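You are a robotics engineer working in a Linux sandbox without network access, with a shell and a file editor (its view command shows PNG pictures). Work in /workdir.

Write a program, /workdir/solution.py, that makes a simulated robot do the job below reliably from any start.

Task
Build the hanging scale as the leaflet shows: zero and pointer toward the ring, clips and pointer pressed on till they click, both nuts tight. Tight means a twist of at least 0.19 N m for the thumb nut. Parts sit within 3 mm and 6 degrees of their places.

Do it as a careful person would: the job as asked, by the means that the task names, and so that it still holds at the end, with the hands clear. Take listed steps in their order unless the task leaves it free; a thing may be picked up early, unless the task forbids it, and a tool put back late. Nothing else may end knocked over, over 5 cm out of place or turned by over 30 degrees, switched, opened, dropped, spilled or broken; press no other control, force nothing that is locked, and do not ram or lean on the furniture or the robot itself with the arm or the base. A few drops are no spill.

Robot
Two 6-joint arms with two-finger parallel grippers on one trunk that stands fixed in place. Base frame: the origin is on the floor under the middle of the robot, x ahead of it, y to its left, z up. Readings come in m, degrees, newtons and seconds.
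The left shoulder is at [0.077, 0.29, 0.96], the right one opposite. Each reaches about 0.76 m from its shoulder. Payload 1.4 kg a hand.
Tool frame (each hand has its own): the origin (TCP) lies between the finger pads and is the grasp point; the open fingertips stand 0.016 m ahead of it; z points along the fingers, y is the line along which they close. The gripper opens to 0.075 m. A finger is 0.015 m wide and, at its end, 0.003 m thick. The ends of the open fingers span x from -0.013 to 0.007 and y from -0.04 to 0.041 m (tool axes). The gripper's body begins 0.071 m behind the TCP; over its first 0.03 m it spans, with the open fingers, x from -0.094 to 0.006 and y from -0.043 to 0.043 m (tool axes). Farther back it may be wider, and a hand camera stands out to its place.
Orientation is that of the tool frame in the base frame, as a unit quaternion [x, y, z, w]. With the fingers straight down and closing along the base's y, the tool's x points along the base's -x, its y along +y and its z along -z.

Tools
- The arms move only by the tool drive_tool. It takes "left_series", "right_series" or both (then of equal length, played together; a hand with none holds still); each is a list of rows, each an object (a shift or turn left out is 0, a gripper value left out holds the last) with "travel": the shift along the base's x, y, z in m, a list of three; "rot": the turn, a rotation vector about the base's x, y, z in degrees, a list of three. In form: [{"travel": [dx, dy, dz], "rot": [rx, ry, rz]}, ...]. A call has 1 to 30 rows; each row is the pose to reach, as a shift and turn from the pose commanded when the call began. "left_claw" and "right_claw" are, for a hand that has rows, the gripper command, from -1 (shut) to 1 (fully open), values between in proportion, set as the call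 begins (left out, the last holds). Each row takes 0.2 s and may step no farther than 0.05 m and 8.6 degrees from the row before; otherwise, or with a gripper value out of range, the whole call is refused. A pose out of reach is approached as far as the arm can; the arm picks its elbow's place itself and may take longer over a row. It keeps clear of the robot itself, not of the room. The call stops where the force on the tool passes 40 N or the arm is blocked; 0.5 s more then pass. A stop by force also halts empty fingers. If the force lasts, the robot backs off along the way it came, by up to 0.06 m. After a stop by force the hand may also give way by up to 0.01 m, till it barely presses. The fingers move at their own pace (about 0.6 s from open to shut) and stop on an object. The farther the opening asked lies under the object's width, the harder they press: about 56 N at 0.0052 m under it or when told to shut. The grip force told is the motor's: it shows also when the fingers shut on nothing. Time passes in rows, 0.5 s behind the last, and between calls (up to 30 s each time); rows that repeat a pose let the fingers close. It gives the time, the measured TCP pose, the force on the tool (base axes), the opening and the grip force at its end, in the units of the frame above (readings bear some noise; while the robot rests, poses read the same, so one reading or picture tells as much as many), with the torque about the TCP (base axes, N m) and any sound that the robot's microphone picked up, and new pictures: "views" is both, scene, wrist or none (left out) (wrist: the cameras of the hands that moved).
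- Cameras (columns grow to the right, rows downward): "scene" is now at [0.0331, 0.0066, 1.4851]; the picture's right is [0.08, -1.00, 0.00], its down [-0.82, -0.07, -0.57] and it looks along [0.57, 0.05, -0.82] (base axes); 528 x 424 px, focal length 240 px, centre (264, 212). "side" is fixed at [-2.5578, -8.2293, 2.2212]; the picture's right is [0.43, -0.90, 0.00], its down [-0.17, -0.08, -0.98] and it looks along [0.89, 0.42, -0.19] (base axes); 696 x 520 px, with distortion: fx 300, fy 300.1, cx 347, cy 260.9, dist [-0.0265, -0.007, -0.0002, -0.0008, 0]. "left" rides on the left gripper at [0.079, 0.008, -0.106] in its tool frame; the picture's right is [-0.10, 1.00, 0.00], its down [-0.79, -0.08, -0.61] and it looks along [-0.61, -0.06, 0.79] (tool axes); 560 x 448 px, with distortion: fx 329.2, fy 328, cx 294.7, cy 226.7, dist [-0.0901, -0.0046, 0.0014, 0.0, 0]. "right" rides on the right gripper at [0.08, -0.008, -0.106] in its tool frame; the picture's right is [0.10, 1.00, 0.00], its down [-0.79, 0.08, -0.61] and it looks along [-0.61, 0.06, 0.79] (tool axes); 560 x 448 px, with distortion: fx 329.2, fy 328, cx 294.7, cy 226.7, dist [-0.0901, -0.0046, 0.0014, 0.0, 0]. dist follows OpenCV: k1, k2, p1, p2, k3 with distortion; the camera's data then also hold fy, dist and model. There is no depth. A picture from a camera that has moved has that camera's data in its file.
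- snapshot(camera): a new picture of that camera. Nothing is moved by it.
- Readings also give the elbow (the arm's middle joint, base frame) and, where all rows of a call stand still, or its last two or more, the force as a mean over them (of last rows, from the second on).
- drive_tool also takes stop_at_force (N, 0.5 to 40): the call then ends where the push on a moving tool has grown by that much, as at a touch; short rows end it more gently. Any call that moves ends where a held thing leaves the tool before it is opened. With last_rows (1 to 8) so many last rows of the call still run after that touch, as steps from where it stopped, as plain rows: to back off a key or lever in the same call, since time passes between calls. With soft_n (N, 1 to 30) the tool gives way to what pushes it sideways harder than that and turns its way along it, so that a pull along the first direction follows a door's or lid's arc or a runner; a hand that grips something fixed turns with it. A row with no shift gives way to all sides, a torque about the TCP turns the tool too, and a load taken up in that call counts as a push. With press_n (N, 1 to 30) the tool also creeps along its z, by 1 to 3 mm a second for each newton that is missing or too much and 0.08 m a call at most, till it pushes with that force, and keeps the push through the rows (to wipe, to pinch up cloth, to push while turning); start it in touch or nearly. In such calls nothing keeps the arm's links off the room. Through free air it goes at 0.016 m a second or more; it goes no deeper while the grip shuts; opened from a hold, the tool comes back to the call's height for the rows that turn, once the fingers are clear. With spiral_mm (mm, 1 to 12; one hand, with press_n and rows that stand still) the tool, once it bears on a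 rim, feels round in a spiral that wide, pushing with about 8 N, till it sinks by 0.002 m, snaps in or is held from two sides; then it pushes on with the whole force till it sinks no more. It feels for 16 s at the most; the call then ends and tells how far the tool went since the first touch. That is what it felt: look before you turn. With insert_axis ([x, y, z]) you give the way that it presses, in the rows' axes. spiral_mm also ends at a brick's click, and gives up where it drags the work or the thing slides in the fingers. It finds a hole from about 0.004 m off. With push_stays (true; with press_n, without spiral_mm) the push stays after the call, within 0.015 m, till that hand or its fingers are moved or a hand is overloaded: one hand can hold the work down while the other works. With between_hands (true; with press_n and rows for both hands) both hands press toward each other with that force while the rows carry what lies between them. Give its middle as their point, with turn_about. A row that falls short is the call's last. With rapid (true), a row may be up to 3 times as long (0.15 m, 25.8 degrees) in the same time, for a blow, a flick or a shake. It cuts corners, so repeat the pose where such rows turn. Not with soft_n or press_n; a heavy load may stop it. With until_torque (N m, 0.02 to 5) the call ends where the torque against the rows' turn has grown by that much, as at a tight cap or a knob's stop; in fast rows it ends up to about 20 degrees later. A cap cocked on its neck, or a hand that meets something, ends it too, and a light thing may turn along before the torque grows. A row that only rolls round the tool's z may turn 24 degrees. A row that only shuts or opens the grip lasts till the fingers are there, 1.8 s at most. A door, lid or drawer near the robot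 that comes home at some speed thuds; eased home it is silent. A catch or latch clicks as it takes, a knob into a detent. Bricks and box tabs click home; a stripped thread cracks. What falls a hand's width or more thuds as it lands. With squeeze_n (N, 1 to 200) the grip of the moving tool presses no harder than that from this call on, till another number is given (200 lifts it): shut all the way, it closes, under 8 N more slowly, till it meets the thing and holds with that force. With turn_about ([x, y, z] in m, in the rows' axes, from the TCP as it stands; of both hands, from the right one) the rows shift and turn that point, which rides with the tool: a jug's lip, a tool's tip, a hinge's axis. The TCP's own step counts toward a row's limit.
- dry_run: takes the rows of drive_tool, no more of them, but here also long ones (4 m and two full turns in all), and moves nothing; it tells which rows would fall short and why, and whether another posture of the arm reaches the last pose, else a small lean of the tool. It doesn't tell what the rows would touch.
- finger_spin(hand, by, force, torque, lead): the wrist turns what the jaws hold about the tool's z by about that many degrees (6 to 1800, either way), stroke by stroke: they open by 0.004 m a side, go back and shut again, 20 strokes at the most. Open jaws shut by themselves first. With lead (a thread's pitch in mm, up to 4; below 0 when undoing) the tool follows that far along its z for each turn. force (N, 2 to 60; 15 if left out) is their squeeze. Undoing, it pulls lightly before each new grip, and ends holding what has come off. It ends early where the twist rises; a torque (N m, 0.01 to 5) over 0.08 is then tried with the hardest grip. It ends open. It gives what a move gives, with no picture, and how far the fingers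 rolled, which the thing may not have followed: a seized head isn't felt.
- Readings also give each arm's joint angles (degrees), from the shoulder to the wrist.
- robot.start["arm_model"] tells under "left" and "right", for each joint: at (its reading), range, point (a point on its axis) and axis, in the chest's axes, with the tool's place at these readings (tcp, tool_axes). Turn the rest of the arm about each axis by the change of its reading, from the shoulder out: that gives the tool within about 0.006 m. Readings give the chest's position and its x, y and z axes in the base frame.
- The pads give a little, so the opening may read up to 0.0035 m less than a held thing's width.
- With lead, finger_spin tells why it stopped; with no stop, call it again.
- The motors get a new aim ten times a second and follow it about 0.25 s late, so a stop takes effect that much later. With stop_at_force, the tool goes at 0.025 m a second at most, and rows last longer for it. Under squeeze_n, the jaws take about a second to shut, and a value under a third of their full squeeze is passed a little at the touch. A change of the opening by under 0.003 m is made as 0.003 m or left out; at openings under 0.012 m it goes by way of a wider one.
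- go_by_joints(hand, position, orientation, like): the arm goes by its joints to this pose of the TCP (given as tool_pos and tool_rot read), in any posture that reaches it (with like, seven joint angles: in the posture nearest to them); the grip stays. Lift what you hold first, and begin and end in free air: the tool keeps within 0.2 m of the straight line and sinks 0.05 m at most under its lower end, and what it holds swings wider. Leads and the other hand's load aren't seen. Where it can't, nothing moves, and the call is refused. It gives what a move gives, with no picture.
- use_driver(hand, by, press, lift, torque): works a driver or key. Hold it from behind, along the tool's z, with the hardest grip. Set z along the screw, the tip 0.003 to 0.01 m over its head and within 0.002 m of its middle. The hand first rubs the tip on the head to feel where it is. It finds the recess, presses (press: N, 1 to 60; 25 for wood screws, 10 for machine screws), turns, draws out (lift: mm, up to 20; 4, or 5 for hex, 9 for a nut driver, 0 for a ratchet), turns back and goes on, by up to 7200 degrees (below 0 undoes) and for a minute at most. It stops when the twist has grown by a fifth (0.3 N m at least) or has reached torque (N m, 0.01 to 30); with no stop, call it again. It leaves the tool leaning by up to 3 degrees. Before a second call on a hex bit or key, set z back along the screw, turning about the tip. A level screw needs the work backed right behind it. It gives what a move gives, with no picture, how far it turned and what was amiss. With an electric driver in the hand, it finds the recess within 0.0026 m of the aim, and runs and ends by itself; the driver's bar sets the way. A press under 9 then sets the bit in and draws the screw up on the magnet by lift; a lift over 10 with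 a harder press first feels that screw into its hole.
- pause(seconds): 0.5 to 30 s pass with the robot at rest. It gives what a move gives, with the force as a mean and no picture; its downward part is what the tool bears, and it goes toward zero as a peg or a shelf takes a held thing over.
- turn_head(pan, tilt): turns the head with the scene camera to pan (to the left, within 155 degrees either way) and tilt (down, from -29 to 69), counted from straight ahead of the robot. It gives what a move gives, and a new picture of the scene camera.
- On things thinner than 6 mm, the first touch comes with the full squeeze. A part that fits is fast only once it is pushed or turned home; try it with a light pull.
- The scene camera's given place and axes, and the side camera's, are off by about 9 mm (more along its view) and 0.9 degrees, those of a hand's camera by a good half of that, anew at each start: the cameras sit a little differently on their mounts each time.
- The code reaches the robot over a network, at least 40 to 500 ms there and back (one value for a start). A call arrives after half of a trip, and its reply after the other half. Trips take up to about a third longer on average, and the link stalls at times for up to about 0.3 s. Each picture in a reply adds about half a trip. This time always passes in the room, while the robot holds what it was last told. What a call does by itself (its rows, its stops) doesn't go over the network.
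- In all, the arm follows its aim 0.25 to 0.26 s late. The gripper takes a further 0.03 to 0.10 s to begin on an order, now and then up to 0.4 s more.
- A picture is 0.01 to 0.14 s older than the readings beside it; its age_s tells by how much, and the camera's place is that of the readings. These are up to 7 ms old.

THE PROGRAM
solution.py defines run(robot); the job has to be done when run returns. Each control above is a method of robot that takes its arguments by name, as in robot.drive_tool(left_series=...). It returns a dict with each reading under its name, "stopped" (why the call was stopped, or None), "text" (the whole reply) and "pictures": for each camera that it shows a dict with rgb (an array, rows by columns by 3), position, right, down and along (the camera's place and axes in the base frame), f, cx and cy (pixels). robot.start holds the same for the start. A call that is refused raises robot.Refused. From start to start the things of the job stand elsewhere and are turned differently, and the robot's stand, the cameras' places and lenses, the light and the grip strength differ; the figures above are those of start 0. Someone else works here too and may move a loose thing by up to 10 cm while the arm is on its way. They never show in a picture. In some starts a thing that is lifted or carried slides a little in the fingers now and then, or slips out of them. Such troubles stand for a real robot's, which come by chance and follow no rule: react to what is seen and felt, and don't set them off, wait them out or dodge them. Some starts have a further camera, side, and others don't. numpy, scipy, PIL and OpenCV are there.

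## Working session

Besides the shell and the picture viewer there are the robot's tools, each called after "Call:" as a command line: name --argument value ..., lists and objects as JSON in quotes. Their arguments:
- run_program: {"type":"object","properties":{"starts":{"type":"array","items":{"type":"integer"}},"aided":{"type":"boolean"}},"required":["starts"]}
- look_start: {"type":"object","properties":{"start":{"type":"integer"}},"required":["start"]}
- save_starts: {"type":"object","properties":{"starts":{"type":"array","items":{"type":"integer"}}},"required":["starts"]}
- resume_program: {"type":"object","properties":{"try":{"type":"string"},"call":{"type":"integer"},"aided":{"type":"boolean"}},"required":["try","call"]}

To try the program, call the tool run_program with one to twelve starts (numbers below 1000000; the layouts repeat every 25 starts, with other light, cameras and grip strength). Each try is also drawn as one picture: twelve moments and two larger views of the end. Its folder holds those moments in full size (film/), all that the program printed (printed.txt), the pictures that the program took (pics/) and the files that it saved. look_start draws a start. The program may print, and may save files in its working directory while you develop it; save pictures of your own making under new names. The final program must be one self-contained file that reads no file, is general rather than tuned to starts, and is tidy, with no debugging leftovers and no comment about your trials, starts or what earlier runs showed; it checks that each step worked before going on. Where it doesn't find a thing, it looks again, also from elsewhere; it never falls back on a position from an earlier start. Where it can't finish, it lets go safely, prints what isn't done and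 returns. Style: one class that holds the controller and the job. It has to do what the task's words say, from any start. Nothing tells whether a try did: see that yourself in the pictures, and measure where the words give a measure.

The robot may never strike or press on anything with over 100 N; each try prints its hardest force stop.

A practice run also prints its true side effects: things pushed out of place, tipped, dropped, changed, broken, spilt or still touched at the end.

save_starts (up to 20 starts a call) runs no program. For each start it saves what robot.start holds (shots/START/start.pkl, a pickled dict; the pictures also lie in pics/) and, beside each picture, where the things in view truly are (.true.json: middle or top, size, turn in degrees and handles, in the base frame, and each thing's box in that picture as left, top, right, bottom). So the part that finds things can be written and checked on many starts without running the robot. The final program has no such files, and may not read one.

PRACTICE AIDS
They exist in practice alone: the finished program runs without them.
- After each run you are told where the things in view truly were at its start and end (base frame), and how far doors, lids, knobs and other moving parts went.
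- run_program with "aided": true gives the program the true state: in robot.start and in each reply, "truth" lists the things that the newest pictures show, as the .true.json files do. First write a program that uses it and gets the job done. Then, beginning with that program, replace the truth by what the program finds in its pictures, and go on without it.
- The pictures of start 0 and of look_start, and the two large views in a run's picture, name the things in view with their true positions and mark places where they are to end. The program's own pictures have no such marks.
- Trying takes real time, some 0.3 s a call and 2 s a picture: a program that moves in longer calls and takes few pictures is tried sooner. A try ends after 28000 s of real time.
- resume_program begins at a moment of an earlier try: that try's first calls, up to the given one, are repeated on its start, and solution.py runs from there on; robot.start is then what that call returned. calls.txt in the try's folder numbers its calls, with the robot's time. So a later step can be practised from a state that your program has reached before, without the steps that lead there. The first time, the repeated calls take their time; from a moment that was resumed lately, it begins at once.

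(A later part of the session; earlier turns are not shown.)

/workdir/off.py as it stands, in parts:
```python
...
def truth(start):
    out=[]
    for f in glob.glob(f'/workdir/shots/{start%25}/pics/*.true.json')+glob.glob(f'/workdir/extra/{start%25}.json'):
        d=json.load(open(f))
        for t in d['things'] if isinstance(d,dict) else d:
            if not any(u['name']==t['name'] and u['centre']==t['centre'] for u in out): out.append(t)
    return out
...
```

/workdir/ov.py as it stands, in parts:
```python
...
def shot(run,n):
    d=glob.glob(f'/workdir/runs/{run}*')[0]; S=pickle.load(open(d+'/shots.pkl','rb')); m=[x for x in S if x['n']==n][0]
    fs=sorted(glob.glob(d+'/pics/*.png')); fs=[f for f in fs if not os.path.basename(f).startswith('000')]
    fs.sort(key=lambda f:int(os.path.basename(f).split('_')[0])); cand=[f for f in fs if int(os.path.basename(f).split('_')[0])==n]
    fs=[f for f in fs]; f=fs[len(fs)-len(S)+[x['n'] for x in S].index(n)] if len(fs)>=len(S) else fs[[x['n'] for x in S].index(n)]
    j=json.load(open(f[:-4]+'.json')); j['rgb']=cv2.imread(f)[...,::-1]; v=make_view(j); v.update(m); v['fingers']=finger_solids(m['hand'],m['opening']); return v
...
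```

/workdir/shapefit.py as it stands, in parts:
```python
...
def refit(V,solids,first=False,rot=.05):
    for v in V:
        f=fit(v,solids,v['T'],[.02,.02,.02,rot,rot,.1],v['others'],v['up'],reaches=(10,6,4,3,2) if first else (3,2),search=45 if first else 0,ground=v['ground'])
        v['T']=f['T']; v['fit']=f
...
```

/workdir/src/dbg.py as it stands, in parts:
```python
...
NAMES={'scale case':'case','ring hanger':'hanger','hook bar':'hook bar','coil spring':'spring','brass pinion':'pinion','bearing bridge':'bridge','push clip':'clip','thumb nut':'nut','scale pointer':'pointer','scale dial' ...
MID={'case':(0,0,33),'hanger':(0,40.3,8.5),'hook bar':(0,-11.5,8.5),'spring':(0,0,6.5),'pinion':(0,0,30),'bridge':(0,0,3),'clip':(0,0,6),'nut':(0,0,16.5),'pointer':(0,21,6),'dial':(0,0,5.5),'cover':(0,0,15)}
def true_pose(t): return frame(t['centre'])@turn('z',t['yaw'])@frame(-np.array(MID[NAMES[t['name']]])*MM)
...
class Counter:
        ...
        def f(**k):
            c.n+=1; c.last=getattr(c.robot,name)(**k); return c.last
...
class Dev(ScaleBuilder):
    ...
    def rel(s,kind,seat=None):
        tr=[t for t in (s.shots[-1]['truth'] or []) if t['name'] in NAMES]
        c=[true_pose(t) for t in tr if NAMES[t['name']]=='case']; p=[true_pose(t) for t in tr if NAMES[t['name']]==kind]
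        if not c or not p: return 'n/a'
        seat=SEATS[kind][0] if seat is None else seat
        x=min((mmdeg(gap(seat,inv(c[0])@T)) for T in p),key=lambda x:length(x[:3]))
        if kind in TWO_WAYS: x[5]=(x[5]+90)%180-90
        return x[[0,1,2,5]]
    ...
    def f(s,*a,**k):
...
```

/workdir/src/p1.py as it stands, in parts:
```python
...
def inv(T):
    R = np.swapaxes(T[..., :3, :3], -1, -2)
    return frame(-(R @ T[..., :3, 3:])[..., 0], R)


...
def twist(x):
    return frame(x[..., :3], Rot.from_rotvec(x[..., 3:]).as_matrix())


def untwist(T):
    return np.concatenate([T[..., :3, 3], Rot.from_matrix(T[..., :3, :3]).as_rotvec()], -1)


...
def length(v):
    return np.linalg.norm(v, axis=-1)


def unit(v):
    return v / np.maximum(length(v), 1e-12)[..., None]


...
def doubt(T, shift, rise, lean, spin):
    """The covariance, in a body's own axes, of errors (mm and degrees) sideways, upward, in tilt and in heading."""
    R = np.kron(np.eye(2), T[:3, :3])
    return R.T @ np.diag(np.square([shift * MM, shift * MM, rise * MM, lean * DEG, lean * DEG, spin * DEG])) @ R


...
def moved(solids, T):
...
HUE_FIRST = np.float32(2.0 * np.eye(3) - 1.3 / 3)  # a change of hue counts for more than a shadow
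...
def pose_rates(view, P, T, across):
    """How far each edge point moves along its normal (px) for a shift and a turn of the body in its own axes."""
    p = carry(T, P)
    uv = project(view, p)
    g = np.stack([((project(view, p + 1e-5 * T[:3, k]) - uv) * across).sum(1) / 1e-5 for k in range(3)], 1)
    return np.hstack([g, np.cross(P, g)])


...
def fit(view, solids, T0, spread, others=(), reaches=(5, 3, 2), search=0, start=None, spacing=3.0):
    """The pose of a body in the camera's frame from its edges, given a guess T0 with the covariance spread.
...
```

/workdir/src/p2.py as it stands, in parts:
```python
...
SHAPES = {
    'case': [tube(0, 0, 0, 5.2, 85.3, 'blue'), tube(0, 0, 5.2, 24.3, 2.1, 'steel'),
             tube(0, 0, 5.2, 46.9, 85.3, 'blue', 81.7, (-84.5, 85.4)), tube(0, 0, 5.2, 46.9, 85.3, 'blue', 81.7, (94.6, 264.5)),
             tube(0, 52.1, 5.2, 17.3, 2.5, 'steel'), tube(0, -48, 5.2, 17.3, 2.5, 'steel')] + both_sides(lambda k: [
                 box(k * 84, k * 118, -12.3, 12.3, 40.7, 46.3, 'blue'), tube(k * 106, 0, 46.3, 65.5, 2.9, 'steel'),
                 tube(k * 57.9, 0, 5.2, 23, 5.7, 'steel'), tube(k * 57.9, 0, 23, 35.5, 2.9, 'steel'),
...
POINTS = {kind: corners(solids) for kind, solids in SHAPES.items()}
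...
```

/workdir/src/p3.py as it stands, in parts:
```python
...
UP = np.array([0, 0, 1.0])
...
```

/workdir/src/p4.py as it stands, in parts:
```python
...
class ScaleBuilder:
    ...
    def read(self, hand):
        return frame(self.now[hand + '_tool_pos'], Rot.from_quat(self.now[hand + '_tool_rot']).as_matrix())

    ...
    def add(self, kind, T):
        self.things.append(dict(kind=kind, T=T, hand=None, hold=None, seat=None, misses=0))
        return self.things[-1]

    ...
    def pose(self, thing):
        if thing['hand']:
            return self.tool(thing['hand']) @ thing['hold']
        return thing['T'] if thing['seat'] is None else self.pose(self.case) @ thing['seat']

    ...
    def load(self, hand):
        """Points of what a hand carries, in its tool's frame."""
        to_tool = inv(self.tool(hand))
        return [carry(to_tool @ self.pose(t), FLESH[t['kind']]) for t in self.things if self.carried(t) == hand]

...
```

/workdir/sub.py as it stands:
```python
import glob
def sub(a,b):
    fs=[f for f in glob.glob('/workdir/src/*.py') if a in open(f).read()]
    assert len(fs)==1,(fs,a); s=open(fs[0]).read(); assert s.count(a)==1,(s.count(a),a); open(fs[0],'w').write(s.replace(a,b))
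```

```bash
cd /workdir && python lg.py 025 | cut -c1-900
```

```text
== 025_start0

> fit_part hook bar 0 [call 170]
<route 13.8 right 55 tilt 23 from [601.4 -104.9 740.4] h-84.9 t0.6 to [546.2 -334.9 739.6] h180.0 t0.0 cpu 0.3
<route 13.8 right 55 tilt 23 from [601.4 -104.9 740.4] h-84.9 t0.6 to [546.2 -334.9 739.6] h180.0 t0.0 cpu 0.3
> take hook bar [call 170]; lower left -1.8 Fz 1.5; grip w 5.7;< take True
> put hook bar [call 181]; lower left -1.3 Fz 2.9; grip w 23.8
<route 6.6 right 59 tilt 7 from [547.1 -336.2 740.5] h179.9 t1.0 to None cpu 0.3
> take hook bar [call 189]; lower left -2.5 Fz 3.4; grip w 6.0;< take True
CHECKPOINT holding hook bar 202 t=444
> insert hook bar [call 202]; offset #205 [3.3 1.9 44.4 1.2 -0.4 0.2] true [3.6 -0.5 41.3 0 ]; offset #207 [-0.6 0.2 47.7 0.4 0.3 -0.1] true [-0.1 -2.6 45.3 0 ]; offset #210 [-1.2 -0.8 17.2 3.5 -0.7 0.2] true [-0.3 -3.6 14.3 0 ]; offset #214 [0.3 0.6 16.6 0.3 -0.5 0.1] true [1.4 -0.9 15.3 0 ]; offset #216 [-0 0.7 16 0.4 -0.5 0.1] true [0.2 -1.6 14.3 0 ]; offset #218 [-1.2 -0.9 15.8 0.4 -0.4 0.1] true [-0.1 -2.6 14.3 0 ]; offset #222 [-0.5 0.2 18.7 0.2 -0.2 0.2] true [0.2 -1.6 17.3 0 ]; call 226 drive_tool {'press_n': 4} r [371.7 103.3 763.7] F [0.2 -0.2 4.2] w 6.0 55.5 ; offset #227 [0.2 2.3 4.6 0.1 0.2 0.1] true [-0.8 -1.4 1.3 0 ];< insert None; grip w 24.0
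SEATED hook bar [0.3 -0.6 0.2 -0 -0 -0.3] true [0.2 -1.6 -1.7 0 ]
CHECKPOINT hook bar 230 t=485
> fit_part hanger 0 [call 230]
<route 3.5 right 115 tilt 0 from [427.1 -166.4 739.7] h168.6 t0.1 to None cpu 0.0
<route 3.5 right 115 tilt 0 from [427.1 -166.4 739.7] h168.6 t0.1 to None cpu 0.0
> take hanger [call 230]; lower left -1.6 Fz 10.7; grip w 37.7;< take True
CHECKPOINT holding hanger 242 t=506
> insert hanger [call 242]; offset #244 [-4.2 -1.4 54.1 -0.4 0.5 0.1] true [-4.5 -1.1 52.3 0 ]; offset #247 [0.5 0 47.2 -0.8 0.6 0 ] true [0.1 0.7 45.3 0 ]; offset #250 [-2.1 1 17 0.1 0 -0.3] true [-1.8 1.3 14.3 0 ]; offset #254 [0.2 0.6 15.6 -0.2 0.1 -0.3] true [0.4 1.7 13.3 0 ]; call 255 drive_tool {'press_n': 4} r [421.6 -29.5 761 ] F [0.1 -0.6 0.1] w 37.7 56.0 ; offset #256 [-0.4 -0.1 1.8 -0.3 0.5 -0.3] true [-0.9 1 -0.7 0 ];< insert None; grip w 55.8
SEATED hanger [-0.2 -0.6 0.4 0 -0 -0.8] true [-0.9 1 -1.7 0 ]
CHECKPOINT hanger 259 t=532
> fit_part spring 0 [call 259]
<route 1.6 left 28 tilt 0 from [545.9 349 739.9] h-0.1 t0.3 to None cpu 0.0
<route inf left 0 tilt 30 from [731.7 87.6 739.7] h119.8 t0.0 to None cpu 0.0
<route 1.6 left 28 tilt 0 from [545.9 349 739.9] h-0.1 t0.3 to None cpu 0.0
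> take spring [call 259]; lower left -1.3 Fz 4.7; grip w 12.0;< take True
CHECKPOINT holding spring 272 t=556
> insert spring [call 272]; offset #275 [4.6 -1.1 47.2 0.4 -0.1 0.6] true [4.1 -1 46 0.7]; offset #277 [1.2 1.3 47.9 0.5 0 0.8] true [1.7 1.7 47 0.7]; offset #279 [1.7 0.6 11.8 0.9 -0.8 0.1] true [1.2 -0.3 12 0.7]; offset #283 [-0.7 -1.6 11.9 -0.2 -0.2 0.1] true [-0.5 -2.9 13 0.7]; offset #286 [-0 0.7 13.9 -0.1 0 0.2] true [0.2 -0 15 0.7]; call 287 drive_tool {'press_n': 4} l [422.9 90 764.2] F [2.4 -2 3.8] w 12.0 55.8 ; offset #288 [1 -0 1 1.6 0 0.6] true [0.2 -0 2 0.7];< insert None; grip w 26.0
SEATED spring [0.6 0.4 0 0 0 0.3] true [0.2 -0 1 0.7]
CHECKPOINT spring 291 t=586
> fit_part spring 1 [call 291]
<route inf left 0 tilt 30 from [731.7 87.6 739.7] h119.8 t0.0 to None cpu 0.0
<route inf left 0 tilt 30 from [731.7 87.6 739.7] h119.8 t0.0 to None cpu 0.0
> draw_near spring [call 291]; call 296 drive_tool {'press_n': 5} l [711 75.6 762.2] F [-9.9 2.8 5.7] w 0.0 43.0 ; call 297 drive_tool {'press_n': 5} l [706.2 95.6 762.3] F [7 -3.8 0.7] w 0.0 42.9 
> seek spring [call 299]
add spring [720.5 108.2 746.8] h120.5 t4.0 #301
<route inf left 0 tilt 27 from [721 108.1 741.3] h120.5 t4.0 to None cpu 0.0
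> draw_near spring [call 301]; call 305 drive_tool {'press_n': 5} l [694.3 95.4 759.5] F [-8.4 3 4.6] w 0.0 42.6 ; call 306 drive_tool {'press_n': 5} l [700.4 119.3 758.7] F [6.8 -3.3 1.6] w 0.0 42.8 
> seek spring [call 308]
add spring [716.2 137.5 747 ] h112.2 t3.3 #310
<route 13.0 left 22 tilt 46 from [716.4 137.2 740.5] h-67.8 t3.3 to [546.2 420.2 739.7] h0.0 t0.0 cpu 0.2
> take spring [call 310]; lower left 1.3 Fz 9.2; grip w 12.0;< take True
> put spring [call 320]; lower left -0.8 Fz 2.5; grip w 29.7
> seek spring [call 330]
add spring [545.8 422.3 744.9] h4.6 t0.5 #333
<route 1.8 left 40 tilt 1 from [545.8 422.2 740 ] h-175.4 t0.5 to None cpu 0.0
> take spring [call 333]; lower left -1.4 Fz 2.7; grip w 12.0;< take True
CHECKPOINT holding spring 345 t=680
> insert spring [call 345]; offset #348 [1.7 1.2 51.6 0.2 0.4 -0.1] true [1.9 1.7 50 -0.3]; offset #350 [1.3 0.8 48.8 0.2 0.5 -0.1] true [0.7 1 48 -0.3]; offset #352 [-0.6 0.5 13.4 0.2 0.3 0.4] true [-0.3 1.2 12 0.7]; offset #354 [-0.5 0.1 12.5 0.2 0.1 0.5] true [-0.6 0.2 11 0.7]; call 355 drive_tool {'press_n': 4} l [358.1 75.1 763.4] F [-2.9 0.8 8 ] w 12.0 56.5 ; offset #356 [-0.1 -0.7 2.5 0.2 -0.1 0.3] true [-0.6 0.2 1 0.7];< insert None; grip w 20.0
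SEATED spring [-0.1 0.4 0.1 0 0 0.1] true [-0.6 0.2 1 0.7]
CHECKPOINT spring 359 t=704
> fit_part pinion 0 [call 359]
<route 0.0 left 5 tilt 2 from [467.9 295.4 745.8] h-1.3 t1.7 to None cpu 0.0
<route 0.0 left 5 tilt 2 from [467.9 295.4 745.8] h-1.3 t1.7 to None cpu 0.0
> take pinion [call 359]; lower left -0.9 Fz 1.1; grip w 10.7;< take True
CHECKPOINT holding pinion 369 t=719
> insert pinion [call 369]; offset #371 [1.4 0.2 54.1 0.5 -0 0.1] true [-0.3 -1 56.8 -88 ]; offset #373 [0.5 0.1 48.9 0.4 -0.1 -0.1] true [-1.2 -0.7 51.8 -89 ]; offset #375 [0.3 1.3 21.5 0.2 -0.4 0 ] true [-1.9 0.5 23.8 -89 ]; offset #379 [0.5 -1.2 22.5 0.1 -0.4 0.2] true [-1.5 -1.7 24.8 -88 ]; offset #383 [-1.8 -0.1 24.5 -0.8 1.5 0.1] true [-2.2 -0.4 26.8 -88 ]; offset #386 [0.1 0.1 23.6 -0.2 0.2 -0.1] true [-1 0.3 25.8 -89 ]; call 387 drive_tool {'press_n': 4} l [389.6 84.8 794.3] F [-0.7 -0.4 1.6] w 10.7 55.8 ; offset #388 [1.2 0.2 2.7 -0.2 -0.2 -0.1] true [-1 0.3 4.8 -89 ];< insert None; grip w 28.8
SEATED pinion [-0.7 -0.5 -0.1 0 -0 0 ] true [0 0 -1.2 -89 ]
CHECKPOINT pinion 391 t=752
> fit_part bridge 0 [call 391]
<route 0.0 left 31 tilt 1 from [458.6 439.8 745.5] h87.6 t0.8 to None cpu 0.0
<route 0.0 left 31 tilt 1 from [458.6 439.8 745.5] h87.6 t0.8 to None cpu 0.0
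> take bridge [call 391]; lower left 0.5 Fz 1.4; grip w 19.0;< take True
CHECKPOINT holding bridge 403 t=775
> insert bridge [call 403]; offset #406 [-3.3 1.1 51.5 -0.2 0.1 -0.1] true [-4.8 1.3 48 0 ]; offset #409 [-1.1 -1.2 48.6 -0.1 0.2 -0.1] true [-2.4 -1.4 45 0 ]; offset #411 [-0.8 -0.5 49.3 -0.1 0.2 -0.2] true [-2.2 -0.4 46 0 ]; offset #414 [0.7 1 39.7 -0.4 0.2 0.2] true [-1.7 1.5 36 0 ]; offset #418 [0.2 1.6 38.3 -0.1 0.2 -0.2] true [-1.7 1.5 35 0 ]; offset #421 [1.8 0.1 39 -0.2 0.1 -0.1] true [-1 0.3 35 0 ]; offset #424 [-0.1 0.1 39.7 -0 0.3 -0.2] true [-1.9 0.5 36 0 ]; call 425 drive_tool {'press_n': 4} l [391.3 86.1 815.2] F [-2.4 0.7 7.3] w 19.0 56.2 ; offset #426 [0.5 0.2 37.2 0.1 -0.1 -0.3] true [-1.9 0.5 34 0 ]; offset #429 [-1 -0.8 35.7 -0.2 -0.3 0.1] true [-1.2 -0.7 34 0 ]; offset #431 [0 -0.2 38.7 -0.2 -0.2 0.1] true [0 0 38 0]; call 432 drive_tool {'press_n': 4} l [388.6 84.5 791.9] F [-1 1.5 1.9] w 19.0 55.6 ; offset #433 [-0.3 0.4 10.8 -0.3 0 0.2] true [0 0 10 0]; call 434 dr
SEATED bridge [-0.1 0.2 0.2 0 -0 0 ] true [0 0 -1 0]
CHECKPOINT bridge 438 t=843
> fit_part clip 0 [call 438]
<route 0.0 left 24 tilt 0 from [356.3 332.1 739.7] h0.0 t0.0 to None cpu 0.0
<route 1.5 left 24 tilt 0 from [465.4 583.4 739.7] h-135.1 t0.4 to None cpu 0.0
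<route 0.0 left 24 tilt 0 from [356.3 332.1 739.7] h0.0 t0.0 to None cpu 0.0
> take clip [call 438]; lower left 0.6 Fz 3.4; grip w 14.7;< take True
CHECKPOINT holding clip 449 t=861
> insert clip [call 449]; offset #451 [1 -0.5 27.9 8.8 -13.1 -0.4] true [-0.6 -1.9 28 -81 ]; offset #453 [1.1 1.1 22.9 13.6 -11.7 -0.9] true [1.2 0.7 24 -80 ]; offset #457 [-0.8 1.2 24.7 0.3 0.7 0.6] true [0.4 1.9 25 -78 ]; offset #459 [1 -1.2 24 -0 0.6 0.5] true [2.8 -0.8 25 -78 ]; offset #462 [-0.3 1.3 13.1 0.2 0.5 -0.3] true [1.4 1.7 13 -79 ]; offset #466 [0.1 0.4 9.6 0.3 0.4 -0.4] true [1.4 1.7 10 -79 ]; call 467 drive_tool {'press_n': 4} l [441.2 94.7 791 ] F [-3.2 3.4 6.4] w 14.7 56.6 ; offset #468 [0.3 0.4 7.3 0 0.4 -0.4] true [1.4 1.7 8 -79 ]; offset #472 [-0.6 1.9 11.1 0.3 0 -0.2] true [0.7 2.9 12 -79 ]; offset #476 [0.2 -0.6 9.5 0.4 -0 -0 ] true [2.1 0.5 11 -79 ]; offset #480 [-0.2 0.2 10.6 0.4 0.2 0.1] true [1.2 0.7 12 -78 ]; call 481 drive_tool {'press_n': 4} l [442.6 94.7 791 ] F [-0.4 2 7.7] w 14.7 55.8 ; offset #482 [-0.6 0.8 6.7 0 0.7 -0.4] true [0.4 1.9 8 -79 ]; call 483
Traceback (most recent call last):; File "solution.py", line 1685, in run; File "solution.py", line 1724, in experiment; File "solution.py", line 1609, in fit_part; File "solution.py", line 1592, in insert
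<run_path>.Mishap: the clip does not go on
```

```bash
cd /workdir && grep -v "^  see" runs/025_start0/log.txt | sed -n '/call 432/,/SEATED/p;/call 481/,$p' | grep -A1 "call" | grep -v "^--" | sed 's/  */ /g' | cut -c1-260 | head -40; python ov.py 025 3 400 451:clip:70 468:clip:70 468:-:70 468 426 438
```

```text
 call 432 drive_tool {'press_n': 4} l [388.6 84.5 791.9] F [-1. 1.5 1.9] w 19.0 55.6 
 offset #433 [-0.3 0.4 10.8 -0.3 0. 0.2] true [ 0. 0. 10. 0.]
 call 434 drive_tool {'press_n': 7, 'spiral_mm': 3} l [390. 87.1 780. ] F [ 0.3 -1.6 9.6] w 19.0 55.8 the left tool went since the first touch: [-0.0001, 0.0004, -0.0002]
 offset #435 [-0.8 -0.1 -0. -0.1 -0.5 0.3] true [ 0. 0. -1. 0.]
 call 481 drive_tool {'press_n': 4} l [442.6 94.7 791. ] F [-0.4 2. 7.7] w 14.7 55.8 
 offset #482 [-0.6 0.8 6.7 0. 0.7 -0.4] true [ 0.4 1.9 8. -79. ]
 call 483 drive_tool {'press_n': 7, 'spiral_mm': 3} l [439.4 91.7 791.4] F [ 4.2 -2.7 10.4] w 14.7 56.3 the left tool went since the first touch: [-0.0009, -0.0001, 0.0013]
 offset #484 [-0.4 1.6 8.3 -0.2 1.8 -1.1] true [ 1.4 2.7 9. -79. ]
 call 494 drive_tool {'press_n': 4} l [440.8 94.3 791.3] F [ 0.6 -0.2 6.7] w 14.7 55.2 
 offset #495 [-0.1 1.1 4.9 -0.3 0.5 -0.1] true [ 1.2 1.7 8. -78. ]
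 call 503 drive_tool {'press_n': 4} l [441.2 96.2 791.9] F [-0.8 -0.3 5.6] w 14.7 56.1 
 offset #504 [-0.4 -0.1 7. -0.4 0.3 0.2] true [ 0.9 0.7 8. -78. ]
 call 505 drive_tool {'press_n': 7, 'spiral_mm': 3} l [441.6 97.6 790.2] F [-9.5 0.9 11.5] w 14.7 55.8 the left tool went since the first touch: [-0.0006, 0.0001, -0.0006]
 offset #506 [ 1.1 -0.4 6.1 -1.3 -1. 0.9] true [ 2.8 0.2 8. -78. ]
 call 530 drive_tool {'press_n': 4} l [443.5 101.9 791.9] F [-0.7 -0.1 7.9] w 14.7 55.8 
 offset #531 [ 1.1 -0.3 6.1 13.6 -13.7 -1.4] true [ 1. -1.4 7. -80. ]
 call 539 drive_tool {'press_n': 4} l [442.2 96.9 791. ] F [-4.4 4.6 9.1] w 14.7 55.6 
 offset #540 [ 0.1 0. 7.5 -0.4 1.3 -0.1] true [ 1.9 1.4 8. -76. ]
 call 541 drive_tool {'press_n': 7, 'spiral_mm': 3} l [440. 94.5 794.2] F [-2.8 7.3 9.1] w 14.7 56.2 the left tool went since the first touch: [-0.0005, 0.0001, 0.0044]
 offset #542 [-0.2 -0.8 12.2 -2.3 2.9 0.3] true [ 1.6 0.5 13. -75. ]
Traceback (most recent call last):
 File "solution.py", line 1685, in run
```

View /workdir/v/a.png

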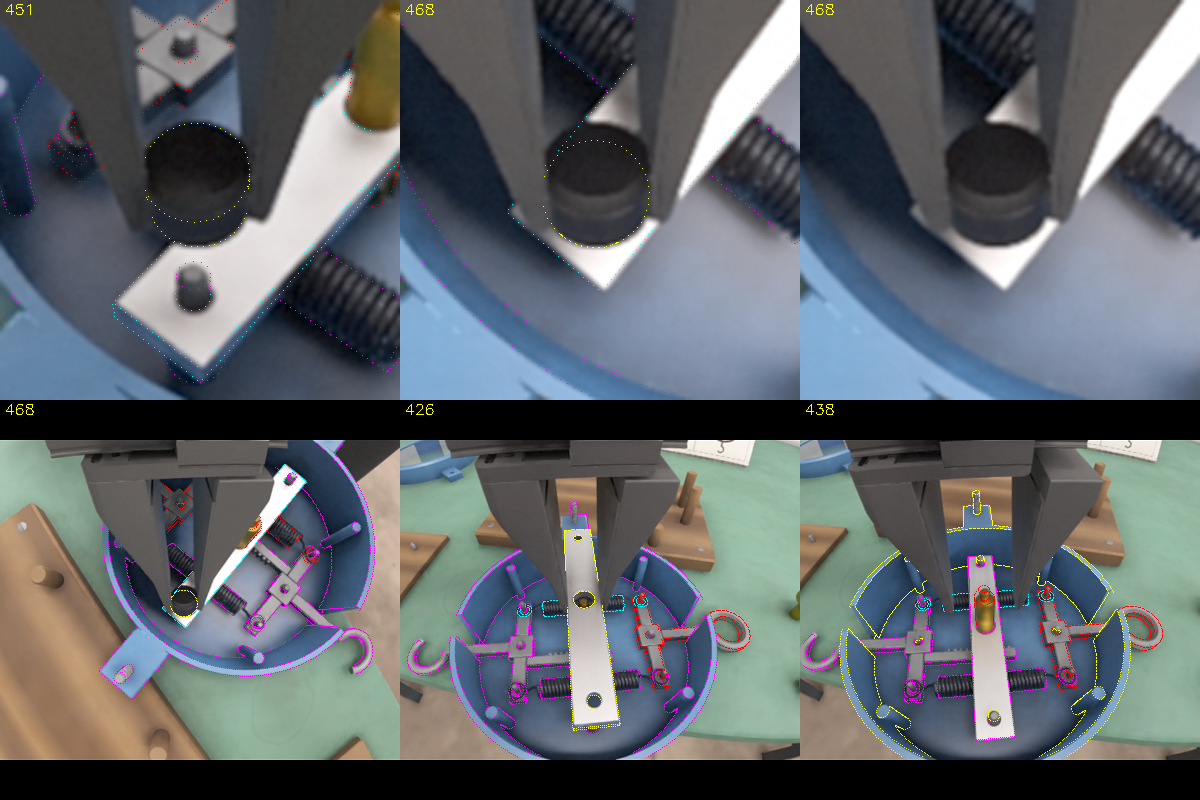

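```bash
cd /workdir && cat > bias.py <<'E'
# bias.py RUN..: for held parts near the case: error (case frame, mm) of the kept pose and of the free fit, against the truth
import sys
exec(open('/workdir/off.py').read())
MID.update({'hanger':(0,40.3,8),'hook bar':(0,-11.5,8)})
rows={}
for run in sys.argv[1:]:
  for d in sorted(glob.glob(f'/workdir/runs/{run}*')):
    for m in pickle.load(open(d+'/shots.pkl','rb')):
        held=[p for p in m['poses'] if p[2] and p[0]!='case']; cf=[f for f in m['fits'] if f[0]=='case']
        if not held or not cf or not m['truth']: continue
        kind=held[0][0]; ff=[f for f in m['fits'] if f[0]==kind]
        tr=[t for t in m['truth'] if t['name'] in NAMES]; c=[true_pose(t) for t in tr if NAMES[t['name']]=='case']; p=[true_pose(t) for t in tr if NAMES[t['name']]==kind]
        if not c or not p or not ff: continue
        C=cf[-1][1]; rel=lambda T:(inv(C)@T)[:3,3]*1e3-(0,0,1); t=min([(inv(c[0])@T)[:3,3]*1e3 for T in p],key=lambda t:length(t-rel(held[0][1])))
        ray=unit(rel(held[0][1])-rel(m['camera'])); side=unit(np.cross(ray,UP)); up=np.cross(side,ray); B=np.array([ray,side,up])
        rows.setdefault((d.split('/')[-1],kind),[]).append(np.r_[B@(rel(held[0][1])-t),B@(rel(ff[0][1])-t),ff[0][2]*10,cf[-1][2]*10,np.degrees(np.arccos(-ray[2]))])
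print('kept(ray,side,up) free(ray,side,up) share*10 caseshare*10 slant')
for k,r in rows.items(): print(k[0][4:],k[1],len(r),np.median(r,0))
E
python bias.py 025 023 020
```

```text
kept(ray,side,up) free(ray,side,up) share*10 caseshare*10 slant
start0 hook bar 8 [-2.2  0.8 -0.9 -2.6  0.8 -1.1  6.4  6.7 49.5]
start0 hanger 5 [-0.5 -0.8  0.7 -0.1 -0.8  0.5  5.1  8.  27.9]
start0 spring 11 [-0.1  0.2 -0.2  0.3 -0.1 -0.2  6.5  5.9 35.8]
start0 pinion 7 [ 3.6  0.2  0.   4.2  0.3 -0.2  5.5  5.1 30.4]
start0 bridge 12 [-3.1 -0.1 -0.2 -2.6 -0.1  0.1  8.5  5.8 36.3]
start0 clip 30 [ 2.  -0.2 -1.4  1.8 -0.2 -1.6  6.9  5.8  3.5]
start0 hook bar 26 [ 0.   1.1  0.9  0.   1.1  0.7  7.2  7.  12.7]
start0 hook bar 10 [ 0.2  0.7  0.9  0.6  0.8  1.   6.9  7.  14.2]
```

```bash
cd /workdir && python - <<'E'
exec(open('/workdir/off.py').read())
seen=set()
for st in (0,1,17):
  for t in truth(st):
    if t['name'] not in seen: seen.add(t['name']); k=NAMES.get(t['name']); print(t['name'],np.array(t['size'])*1e3, k and np.ptp(POINTS[k],axis=0)*1e3, {a:b for a,b in t.items() if a not in('name','size','centre','yaw','box')})
E
python ed.py 025 3 450 386:pinion 421:bridge 254:hanger 286:spring 451:clip:40 386:case
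```

```text
ring hanger [82. 99. 18.] [82.  95.9 15.5] {'tilt': 0, 'foot_top_z': [0.739, 0.757]}
hook bar [ 82. 161.  17.] [ 82.  160.3  15.5] {'tilt': 0, 'foot_top_z': [0.74, 0.757]}
coil spring [ 13. 111.  13.] [ 13.1 112.2  13.1] {'tilt': 0, 'foot_top_z': [0.74, 0.753]}
brass pinion [15. 15. 60.] [15. 15. 60.] {'tilt': 0, 'foot_top_z': [0.748, 0.808]}
bearing bridge [136.  20.   6.] [136.   20.    5.5] {'tilt': 0, 'foot_top_z': [0.757, 0.763]}
scale dial [161. 161.  11.] [161.  161.   10.4] {'tilt': 0, 'foot_top_z': [0.74, 0.751]}
glazed cover [238. 172.  30.] [238.  172.6  30. ] {'tilt': 0, 'foot_top_z': [0.74, 0.77]}
scale pointer [16. 92. 12.] [15.6 91.9 11.3] {'tilt': 0, 'foot_top_z': [0.74, 0.752]}
push clip [16. 16. 12.] [15.2 15.2 11.2] {'tilt': 0, 'foot_top_z': [0.74, 0.752]}
thumb nut [26. 26. 33.] [25.4 25.4 33. ] {'tilt': 90, 'foot_top_z': [0.74, 0.766]}
scale case [236. 171.  66.] [236.  170.6  65.5] {'tilt': 0, 'foot_top_z': [0.758, 0.824]}
```

View /workdir/v/a.png

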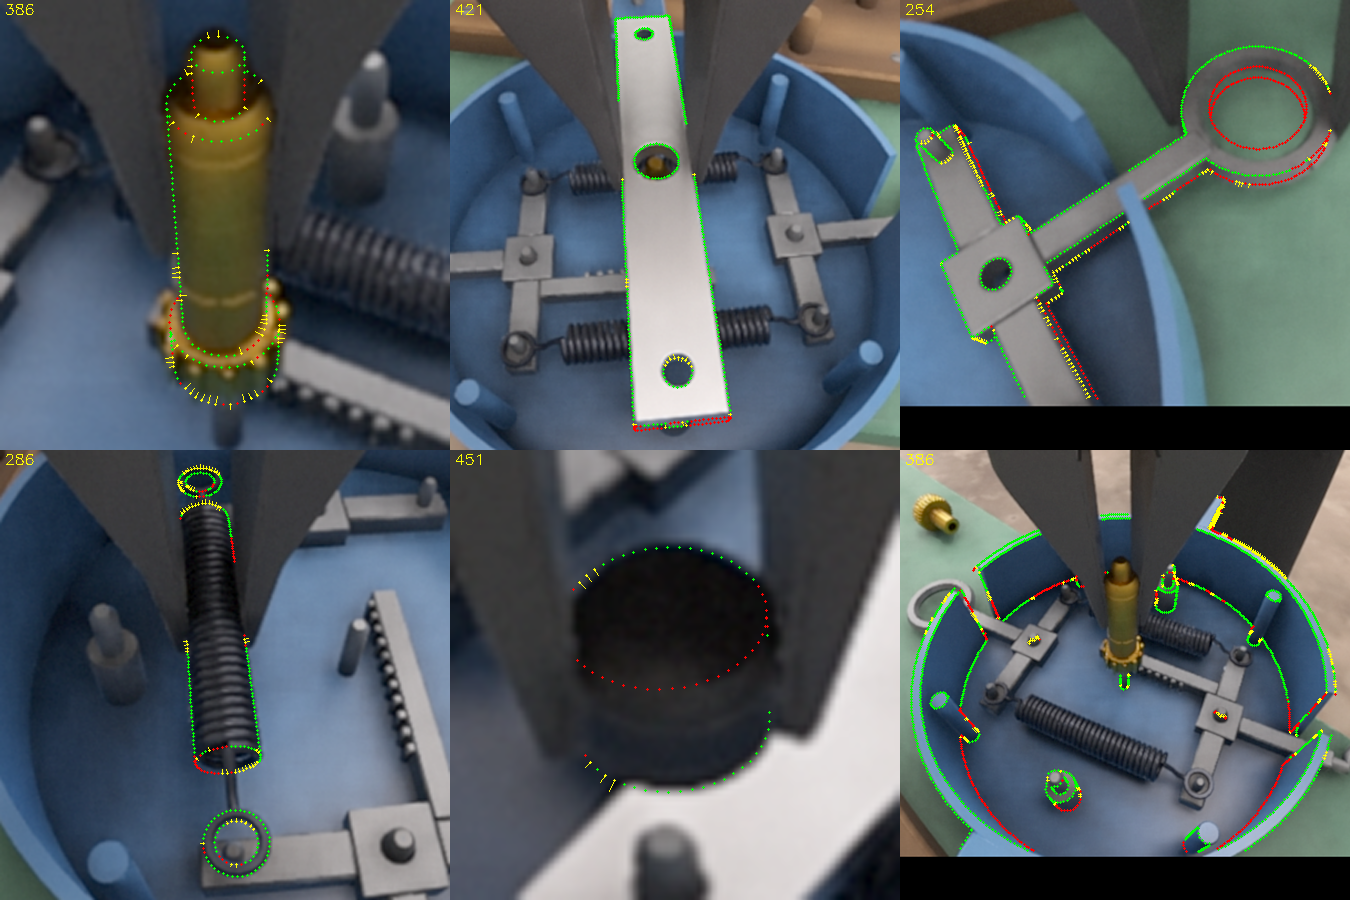

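```bash
cd /workdir && python - <<'E'
from sub import sub
sub("""    good = (size > 0.15) & (body.reshape(2, -1) == 0).any(0)
    if good.sum() < 10:
        return None
    return dict(P=P[keep[good]], W=W[keep[good]], change=unit(tone[1] - tone[0])[good], size=size[good], across=across[good])
""","""    own, change = body.reshape(2, -1) == 0, unit(tone[1] - tone[0])
    good = (size > 0.15) & own.any(0)
    if good.sum() < 10:
        return None
    e = dict(P=P[keep], W=W[keep], change=change, size=size, across=across, fold=np.equal(*material.reshape(2, -1)),
             growth=np.c_[1.0 * own[0] - own[1], np.tanh(change.sum(1) * 2)])
    return {name: values[good] for name, values in e.items()}
""")
sub("""    slope, s = profile[:, 2:] - profile[:, :-2], s[1:-1]
""","""    slope, s = profile[:, 2:] - profile[:, :-2], s[1:-1]
    slope = np.where(e['fold'][:, None], np.maximum(slope, -FOLD * slope), slope)
""")
sub("""    share is the part of the expected edges that was found in place.\"\"\"
    prior, T = np.linalg.inv(spread), T0 if start is None else start
""","""    Blur makes outlines and bright faces grow or shrink a little, so two such amounts are fitted along with the pose.
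    share is the part of the expected edges that was found in place.\"\"\"
    prior, T = block_diag(np.linalg.inv(spread), np.eye(2) / GROWTH ** 2), T0 if start is None else start
""")
sub("""            J = pose_rates(view, e['P'], T, across)
            x, off = np.zeros(6), untwist(inv(T0) @ T)
""","""            J = np.c_[pose_rates(view, e['P'], T, across), e['growth']]
            x, off = np.zeros(8), np.r_[untwist(inv(T0) @ T), 0, 0]
""")
sub("T = T @ twist(x)\n    good","T = T @ twist(x[:6])\n    good")
sub("cov=np.linalg.inv(H))","cov=np.linalg.inv(H)[:6, :6])")
sub("from scipy.optimize","from scipy.linalg import block_diag\nfrom scipy.optimize")
sub("HUE_FIRST = np.float32(","GROWTH, FOLD, DARK = 0.4, 0.7, 25\nHUE_FIRST = np.float32(")
sub("* gain + 25) @ HUE_FIRST","* gain + DARK) @ HUE_FIRST")
sub("* 0.8 + 25) @ HUE_FIRST","* 0.8 + DARK) @ HUE_FIRST")
E
cat > refit.py <<'E'
# refit.py "A=1;B=2|A=3" RUN..: refit held part and case in stored shots with loose depth; error against truth (ray, side, up), by settings
import sys
exec(open('/workdir/ov.py').read().split("if __name__")[0])
MID.update({'hanger':(0,40.5,8)})
def cases(runs,most=6):
  for run in runs:
   for d in sorted(glob.glob(f'/workdir/runs/{run}*')):
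    name=d.split('/')[-1]; by={}
    for m in pickle.load(open(d+'/shots.pkl','rb')):
        held=[p for p in m['poses'] if p[2] and p[0]!='case']; cf=[f for f in m['fits'] if f[0]=='case']
        if not held or not cf or not m['truth']: continue
        kind=held[0][0]; tr=[t for t in m['truth'] if t['name'] in NAMES]; c=[true_pose(t) for t in tr if NAMES[t['name']]=='case']; p=[true_pose(t) for t in tr if NAMES[t['name']]==kind]
        if c and p: by.setdefault(kind,[]).append((m,held[0],cf[-1][1],c[0],p))
    for kind,L in by.items():
        for m,h,C,c,p in L[:most]: yield name,kind,shot(name,m['n']),h,C,c,p
if __name__=='__main__':
  data=list(cases(sys.argv[2:]))
  for setting in sys.argv[1].split('|'):
    exec(setting); rows={}
    for name,kind,v,h,C,c,p in data:
        v['rgb']=v['rgb'].copy(); Ci=inv(v['camera']); F=[(v['fingers'],inv(v['mount']))]; C0=[P for k,P,_,_ in v['poses'] if k=='case'][0]
        solids=SHAPES['case']+[s for k,P,_,se in v['poses'] if se for s in moved(SHAPES[k],inv(C0)@P)]
        T=h[1]; ff=[f for f in v['fits'] if f[0]==kind]; T=ff[0][1]
        f=fit(v,SHAPES[kind],Ci@T,doubt(T,8,8,.05,2),F+[(solids,Ci@C)],(4,3,3,2,2))
        g=fit(v,solids,Ci@C,doubt(C,5,5,.5,2),F+[(SHAPES[kind],f['T'])],(4,3,2,2))
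        rel=lambda T:(inv(g['T'])@T)[:3,3]*1e3; t=min([(inv(c)@T)[:3,3]*1e3 for T in p],key=lambda t:length(t-rel(f['T'])))
        ray=unit(rel(f['T'])-rel(np.eye(4))); side=unit(np.cross(ray,UP)); B=np.array([ray,side,np.cross(side,ray)])
        r=inv(f['T'])[:3,3]; r=unit(r)
        rows.setdefault((name[:3]+name[9:],kind),[]).append(np.r_[B@(rel(f['T'])-t),1e3*np.sqrt(r@f['cov'][:3,:3]@r),f['share']*10,g['share']*10,(v['camera']@g['T'])[2,3]*1e3-C[2,3]*1e3])
    print(setting)
    for k,r in rows.items(): print('  ',*k,np.median(r,0))
E
python refit.py "GROWTH=.01;FOLD=0|GROWTH=.4|FOLD=.7|DARK=100" 025 020
```

```text
GROWTH=.01;FOLD=0
   0250 hook bar [-3.5  0.9  0.1  0.3  6.5  6.6 -0. ]
   0250 hanger [-1.1 -0.7  0.9  0.2  5.1  7.9 -0.1]
   0250 spring [-0.3 -0.1  0.3  0.2  6.5  5.8  0. ]
   0250 pinion [2.8 0.1 0.1 0.7 5.7 5.1 0. ]
   0250 bridge [-3.5 -0.   0.7  0.2  8.7  5.7 -0. ]
   0250 clip [-3.1 -0.3 -1.3  4.2  6.9  5.9  0. ]
   0200 hook bar [-1.3  0.8  1.4  0.2  7.5  6.7  0. ]
GROWTH=.4
   0250 hook bar [-2.7  0.9  0.1  0.4  6.7  6.7  0. ]
   0250 hanger [-1.3 -0.6  0.7  0.2  5.2  8.1 -0.3]
   0250 spring [-0.6 -0.   0.5  0.3  6.8  5.8  0.1]
   0250 pinion [ 1.5  0.1 -0.   0.9  5.7  5.1  0.1]
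   0250 bridge [-3.3 -0.   0.6  0.2  8.7  5.8 -0. ]
   0250 clip [-3.  -0.3 -1.2  4.7  7.   5.9  0. ]
   0200 hook bar [-1.7  0.7  1.4  0.2  7.7  6.9  0.1]
FOLD=.7
   0250 hook bar [-2.7  0.9  0.1  0.4  6.7  7.   0. ]
   0250 hanger [-1.3 -0.6  0.8  0.2  5.3  8.3 -0.3]
   0250 spring [-0.6 -0.1  0.4  0.3  6.9  6.4  0.1]
   0250 pinion [ 1.4  0.1 -0.   0.9  5.9  5.4  0.1]
   0250 bridge [-3.1  0.1  0.5  0.2  8.7  6.   0.1]
   0250 clip [-3.  -0.3 -1.2  4.7  7.   6.1  0. ]
   0200 hook bar [-1.7  0.7  1.4  0.2  7.7  7.6  0. ]
DARK=100
   0250 hook bar [-2.6  0.9  0.2  0.4  5.8  6.9  0. ]
   0250 hanger [-1.4 -0.5  0.6  0.2  5.1  7.9 -0.3]
   0250 spring [-0.5 -0.   0.4  0.3  7.1  6.2  0.1]
   0250 pinion [ 2.9 -0.1 -0.1  0.9  5.3  4.9  0.1]
   0250 bridge [-3.2  0.   0.6  0.2  8.7  5.8  0.1]
   0250 clip [-2.9 -0.2 -1.2  6.2  7.7  6.2  0.1]
   0200 hook bar [-1.6  0.6  1.4  0.2  8.3  8.   0.1]
```

```bash
cd /workdir && sed -i "s/doubt(T,8,8,.05,2)/doubt(T,8,8,TILT,2)/; s/(v\['camera'\]@g\['T'\])\[2,3\]\*1e3-C\[2,3\]\*1e3\]/np.degrees(np.arccos((inv(g['T'])@f['T'])[2,2])),np.degrees(np.sqrt(max(f['cov'][3,3],f['cov'][4,4]))),min([u for u in v['truth'] if NAMES.get(u['name'])==kind],key=lambda u:-u['centre'][2])['tilt']]/" refit.py && python refit.py "TILT=.05|TILT=3" 025 020 023 024
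```

```text
TILT=.05
   0250 hook bar [-2.7  0.9  0.1  0.4  6.7  7.   0.5  0.   2.5]
   0250 hanger [-1.3 -0.6  0.8  0.2  5.3  8.3  0.6  0.   0. ]
   0250 spring [-0.6 -0.1  0.4  0.3  6.9  6.4  0.2  0.   1. ]
   0250 pinion [ 1.4  0.1 -0.   0.9  5.9  5.4  0.4  0.1  1. ]
   0250 bridge [-3.1  0.1  0.5  0.2  8.7  6.   0.4  0.   1. ]
   0250 clip [-3.  -0.3 -1.2  4.7  7.   6.1  0.6  0.1 33. ]
   0200 hook bar [-1.7  0.7  1.4  0.2  7.7  7.6  1.2  0.   1.5]
   0230 hook bar [-2.2  0.7  1.3  0.2  7.7  7.6  0.8  0.   1. ]
   0240 hook bar [-0.9  1.   0.3  0.4  6.4  7.   0.3  0.   1. ]
TILT=3
   0250 hook bar [-2.7  0.8  0.1  0.5  6.8  6.9  0.8  0.7  2.5]
   0250 hanger [-1.6 -0.7  0.8  0.2  5.3  8.2  1.   0.3  0. ]
   0250 spring [-0.6  0.   0.4  0.7  7.1  6.4  0.8  2.   1. ]
   0250 pinion [ 3.9  0.1 -0.2  2.   5.8  5.4  1.2  0.9  1. ]
   0250 bridge [-2.5  0.1  0.4  0.3  8.8  5.9  0.9  1.2  1. ]
   0250 clip [-2.7 -0.3 -1.1  5.2  6.8  6.1  1.2  1.8 33. ]
   0200 hook bar [-1.8  0.7  1.5  0.2  7.7  7.6  1.   0.5  1.5]
   0230 hook bar [-2.2  0.9  1.3  0.3  7.7  7.6  1.1  0.5  1. ]
   0240 hook bar [-2.4  0.7  0.3  0.6  6.6  7.   2.1  1.   1. ]
```

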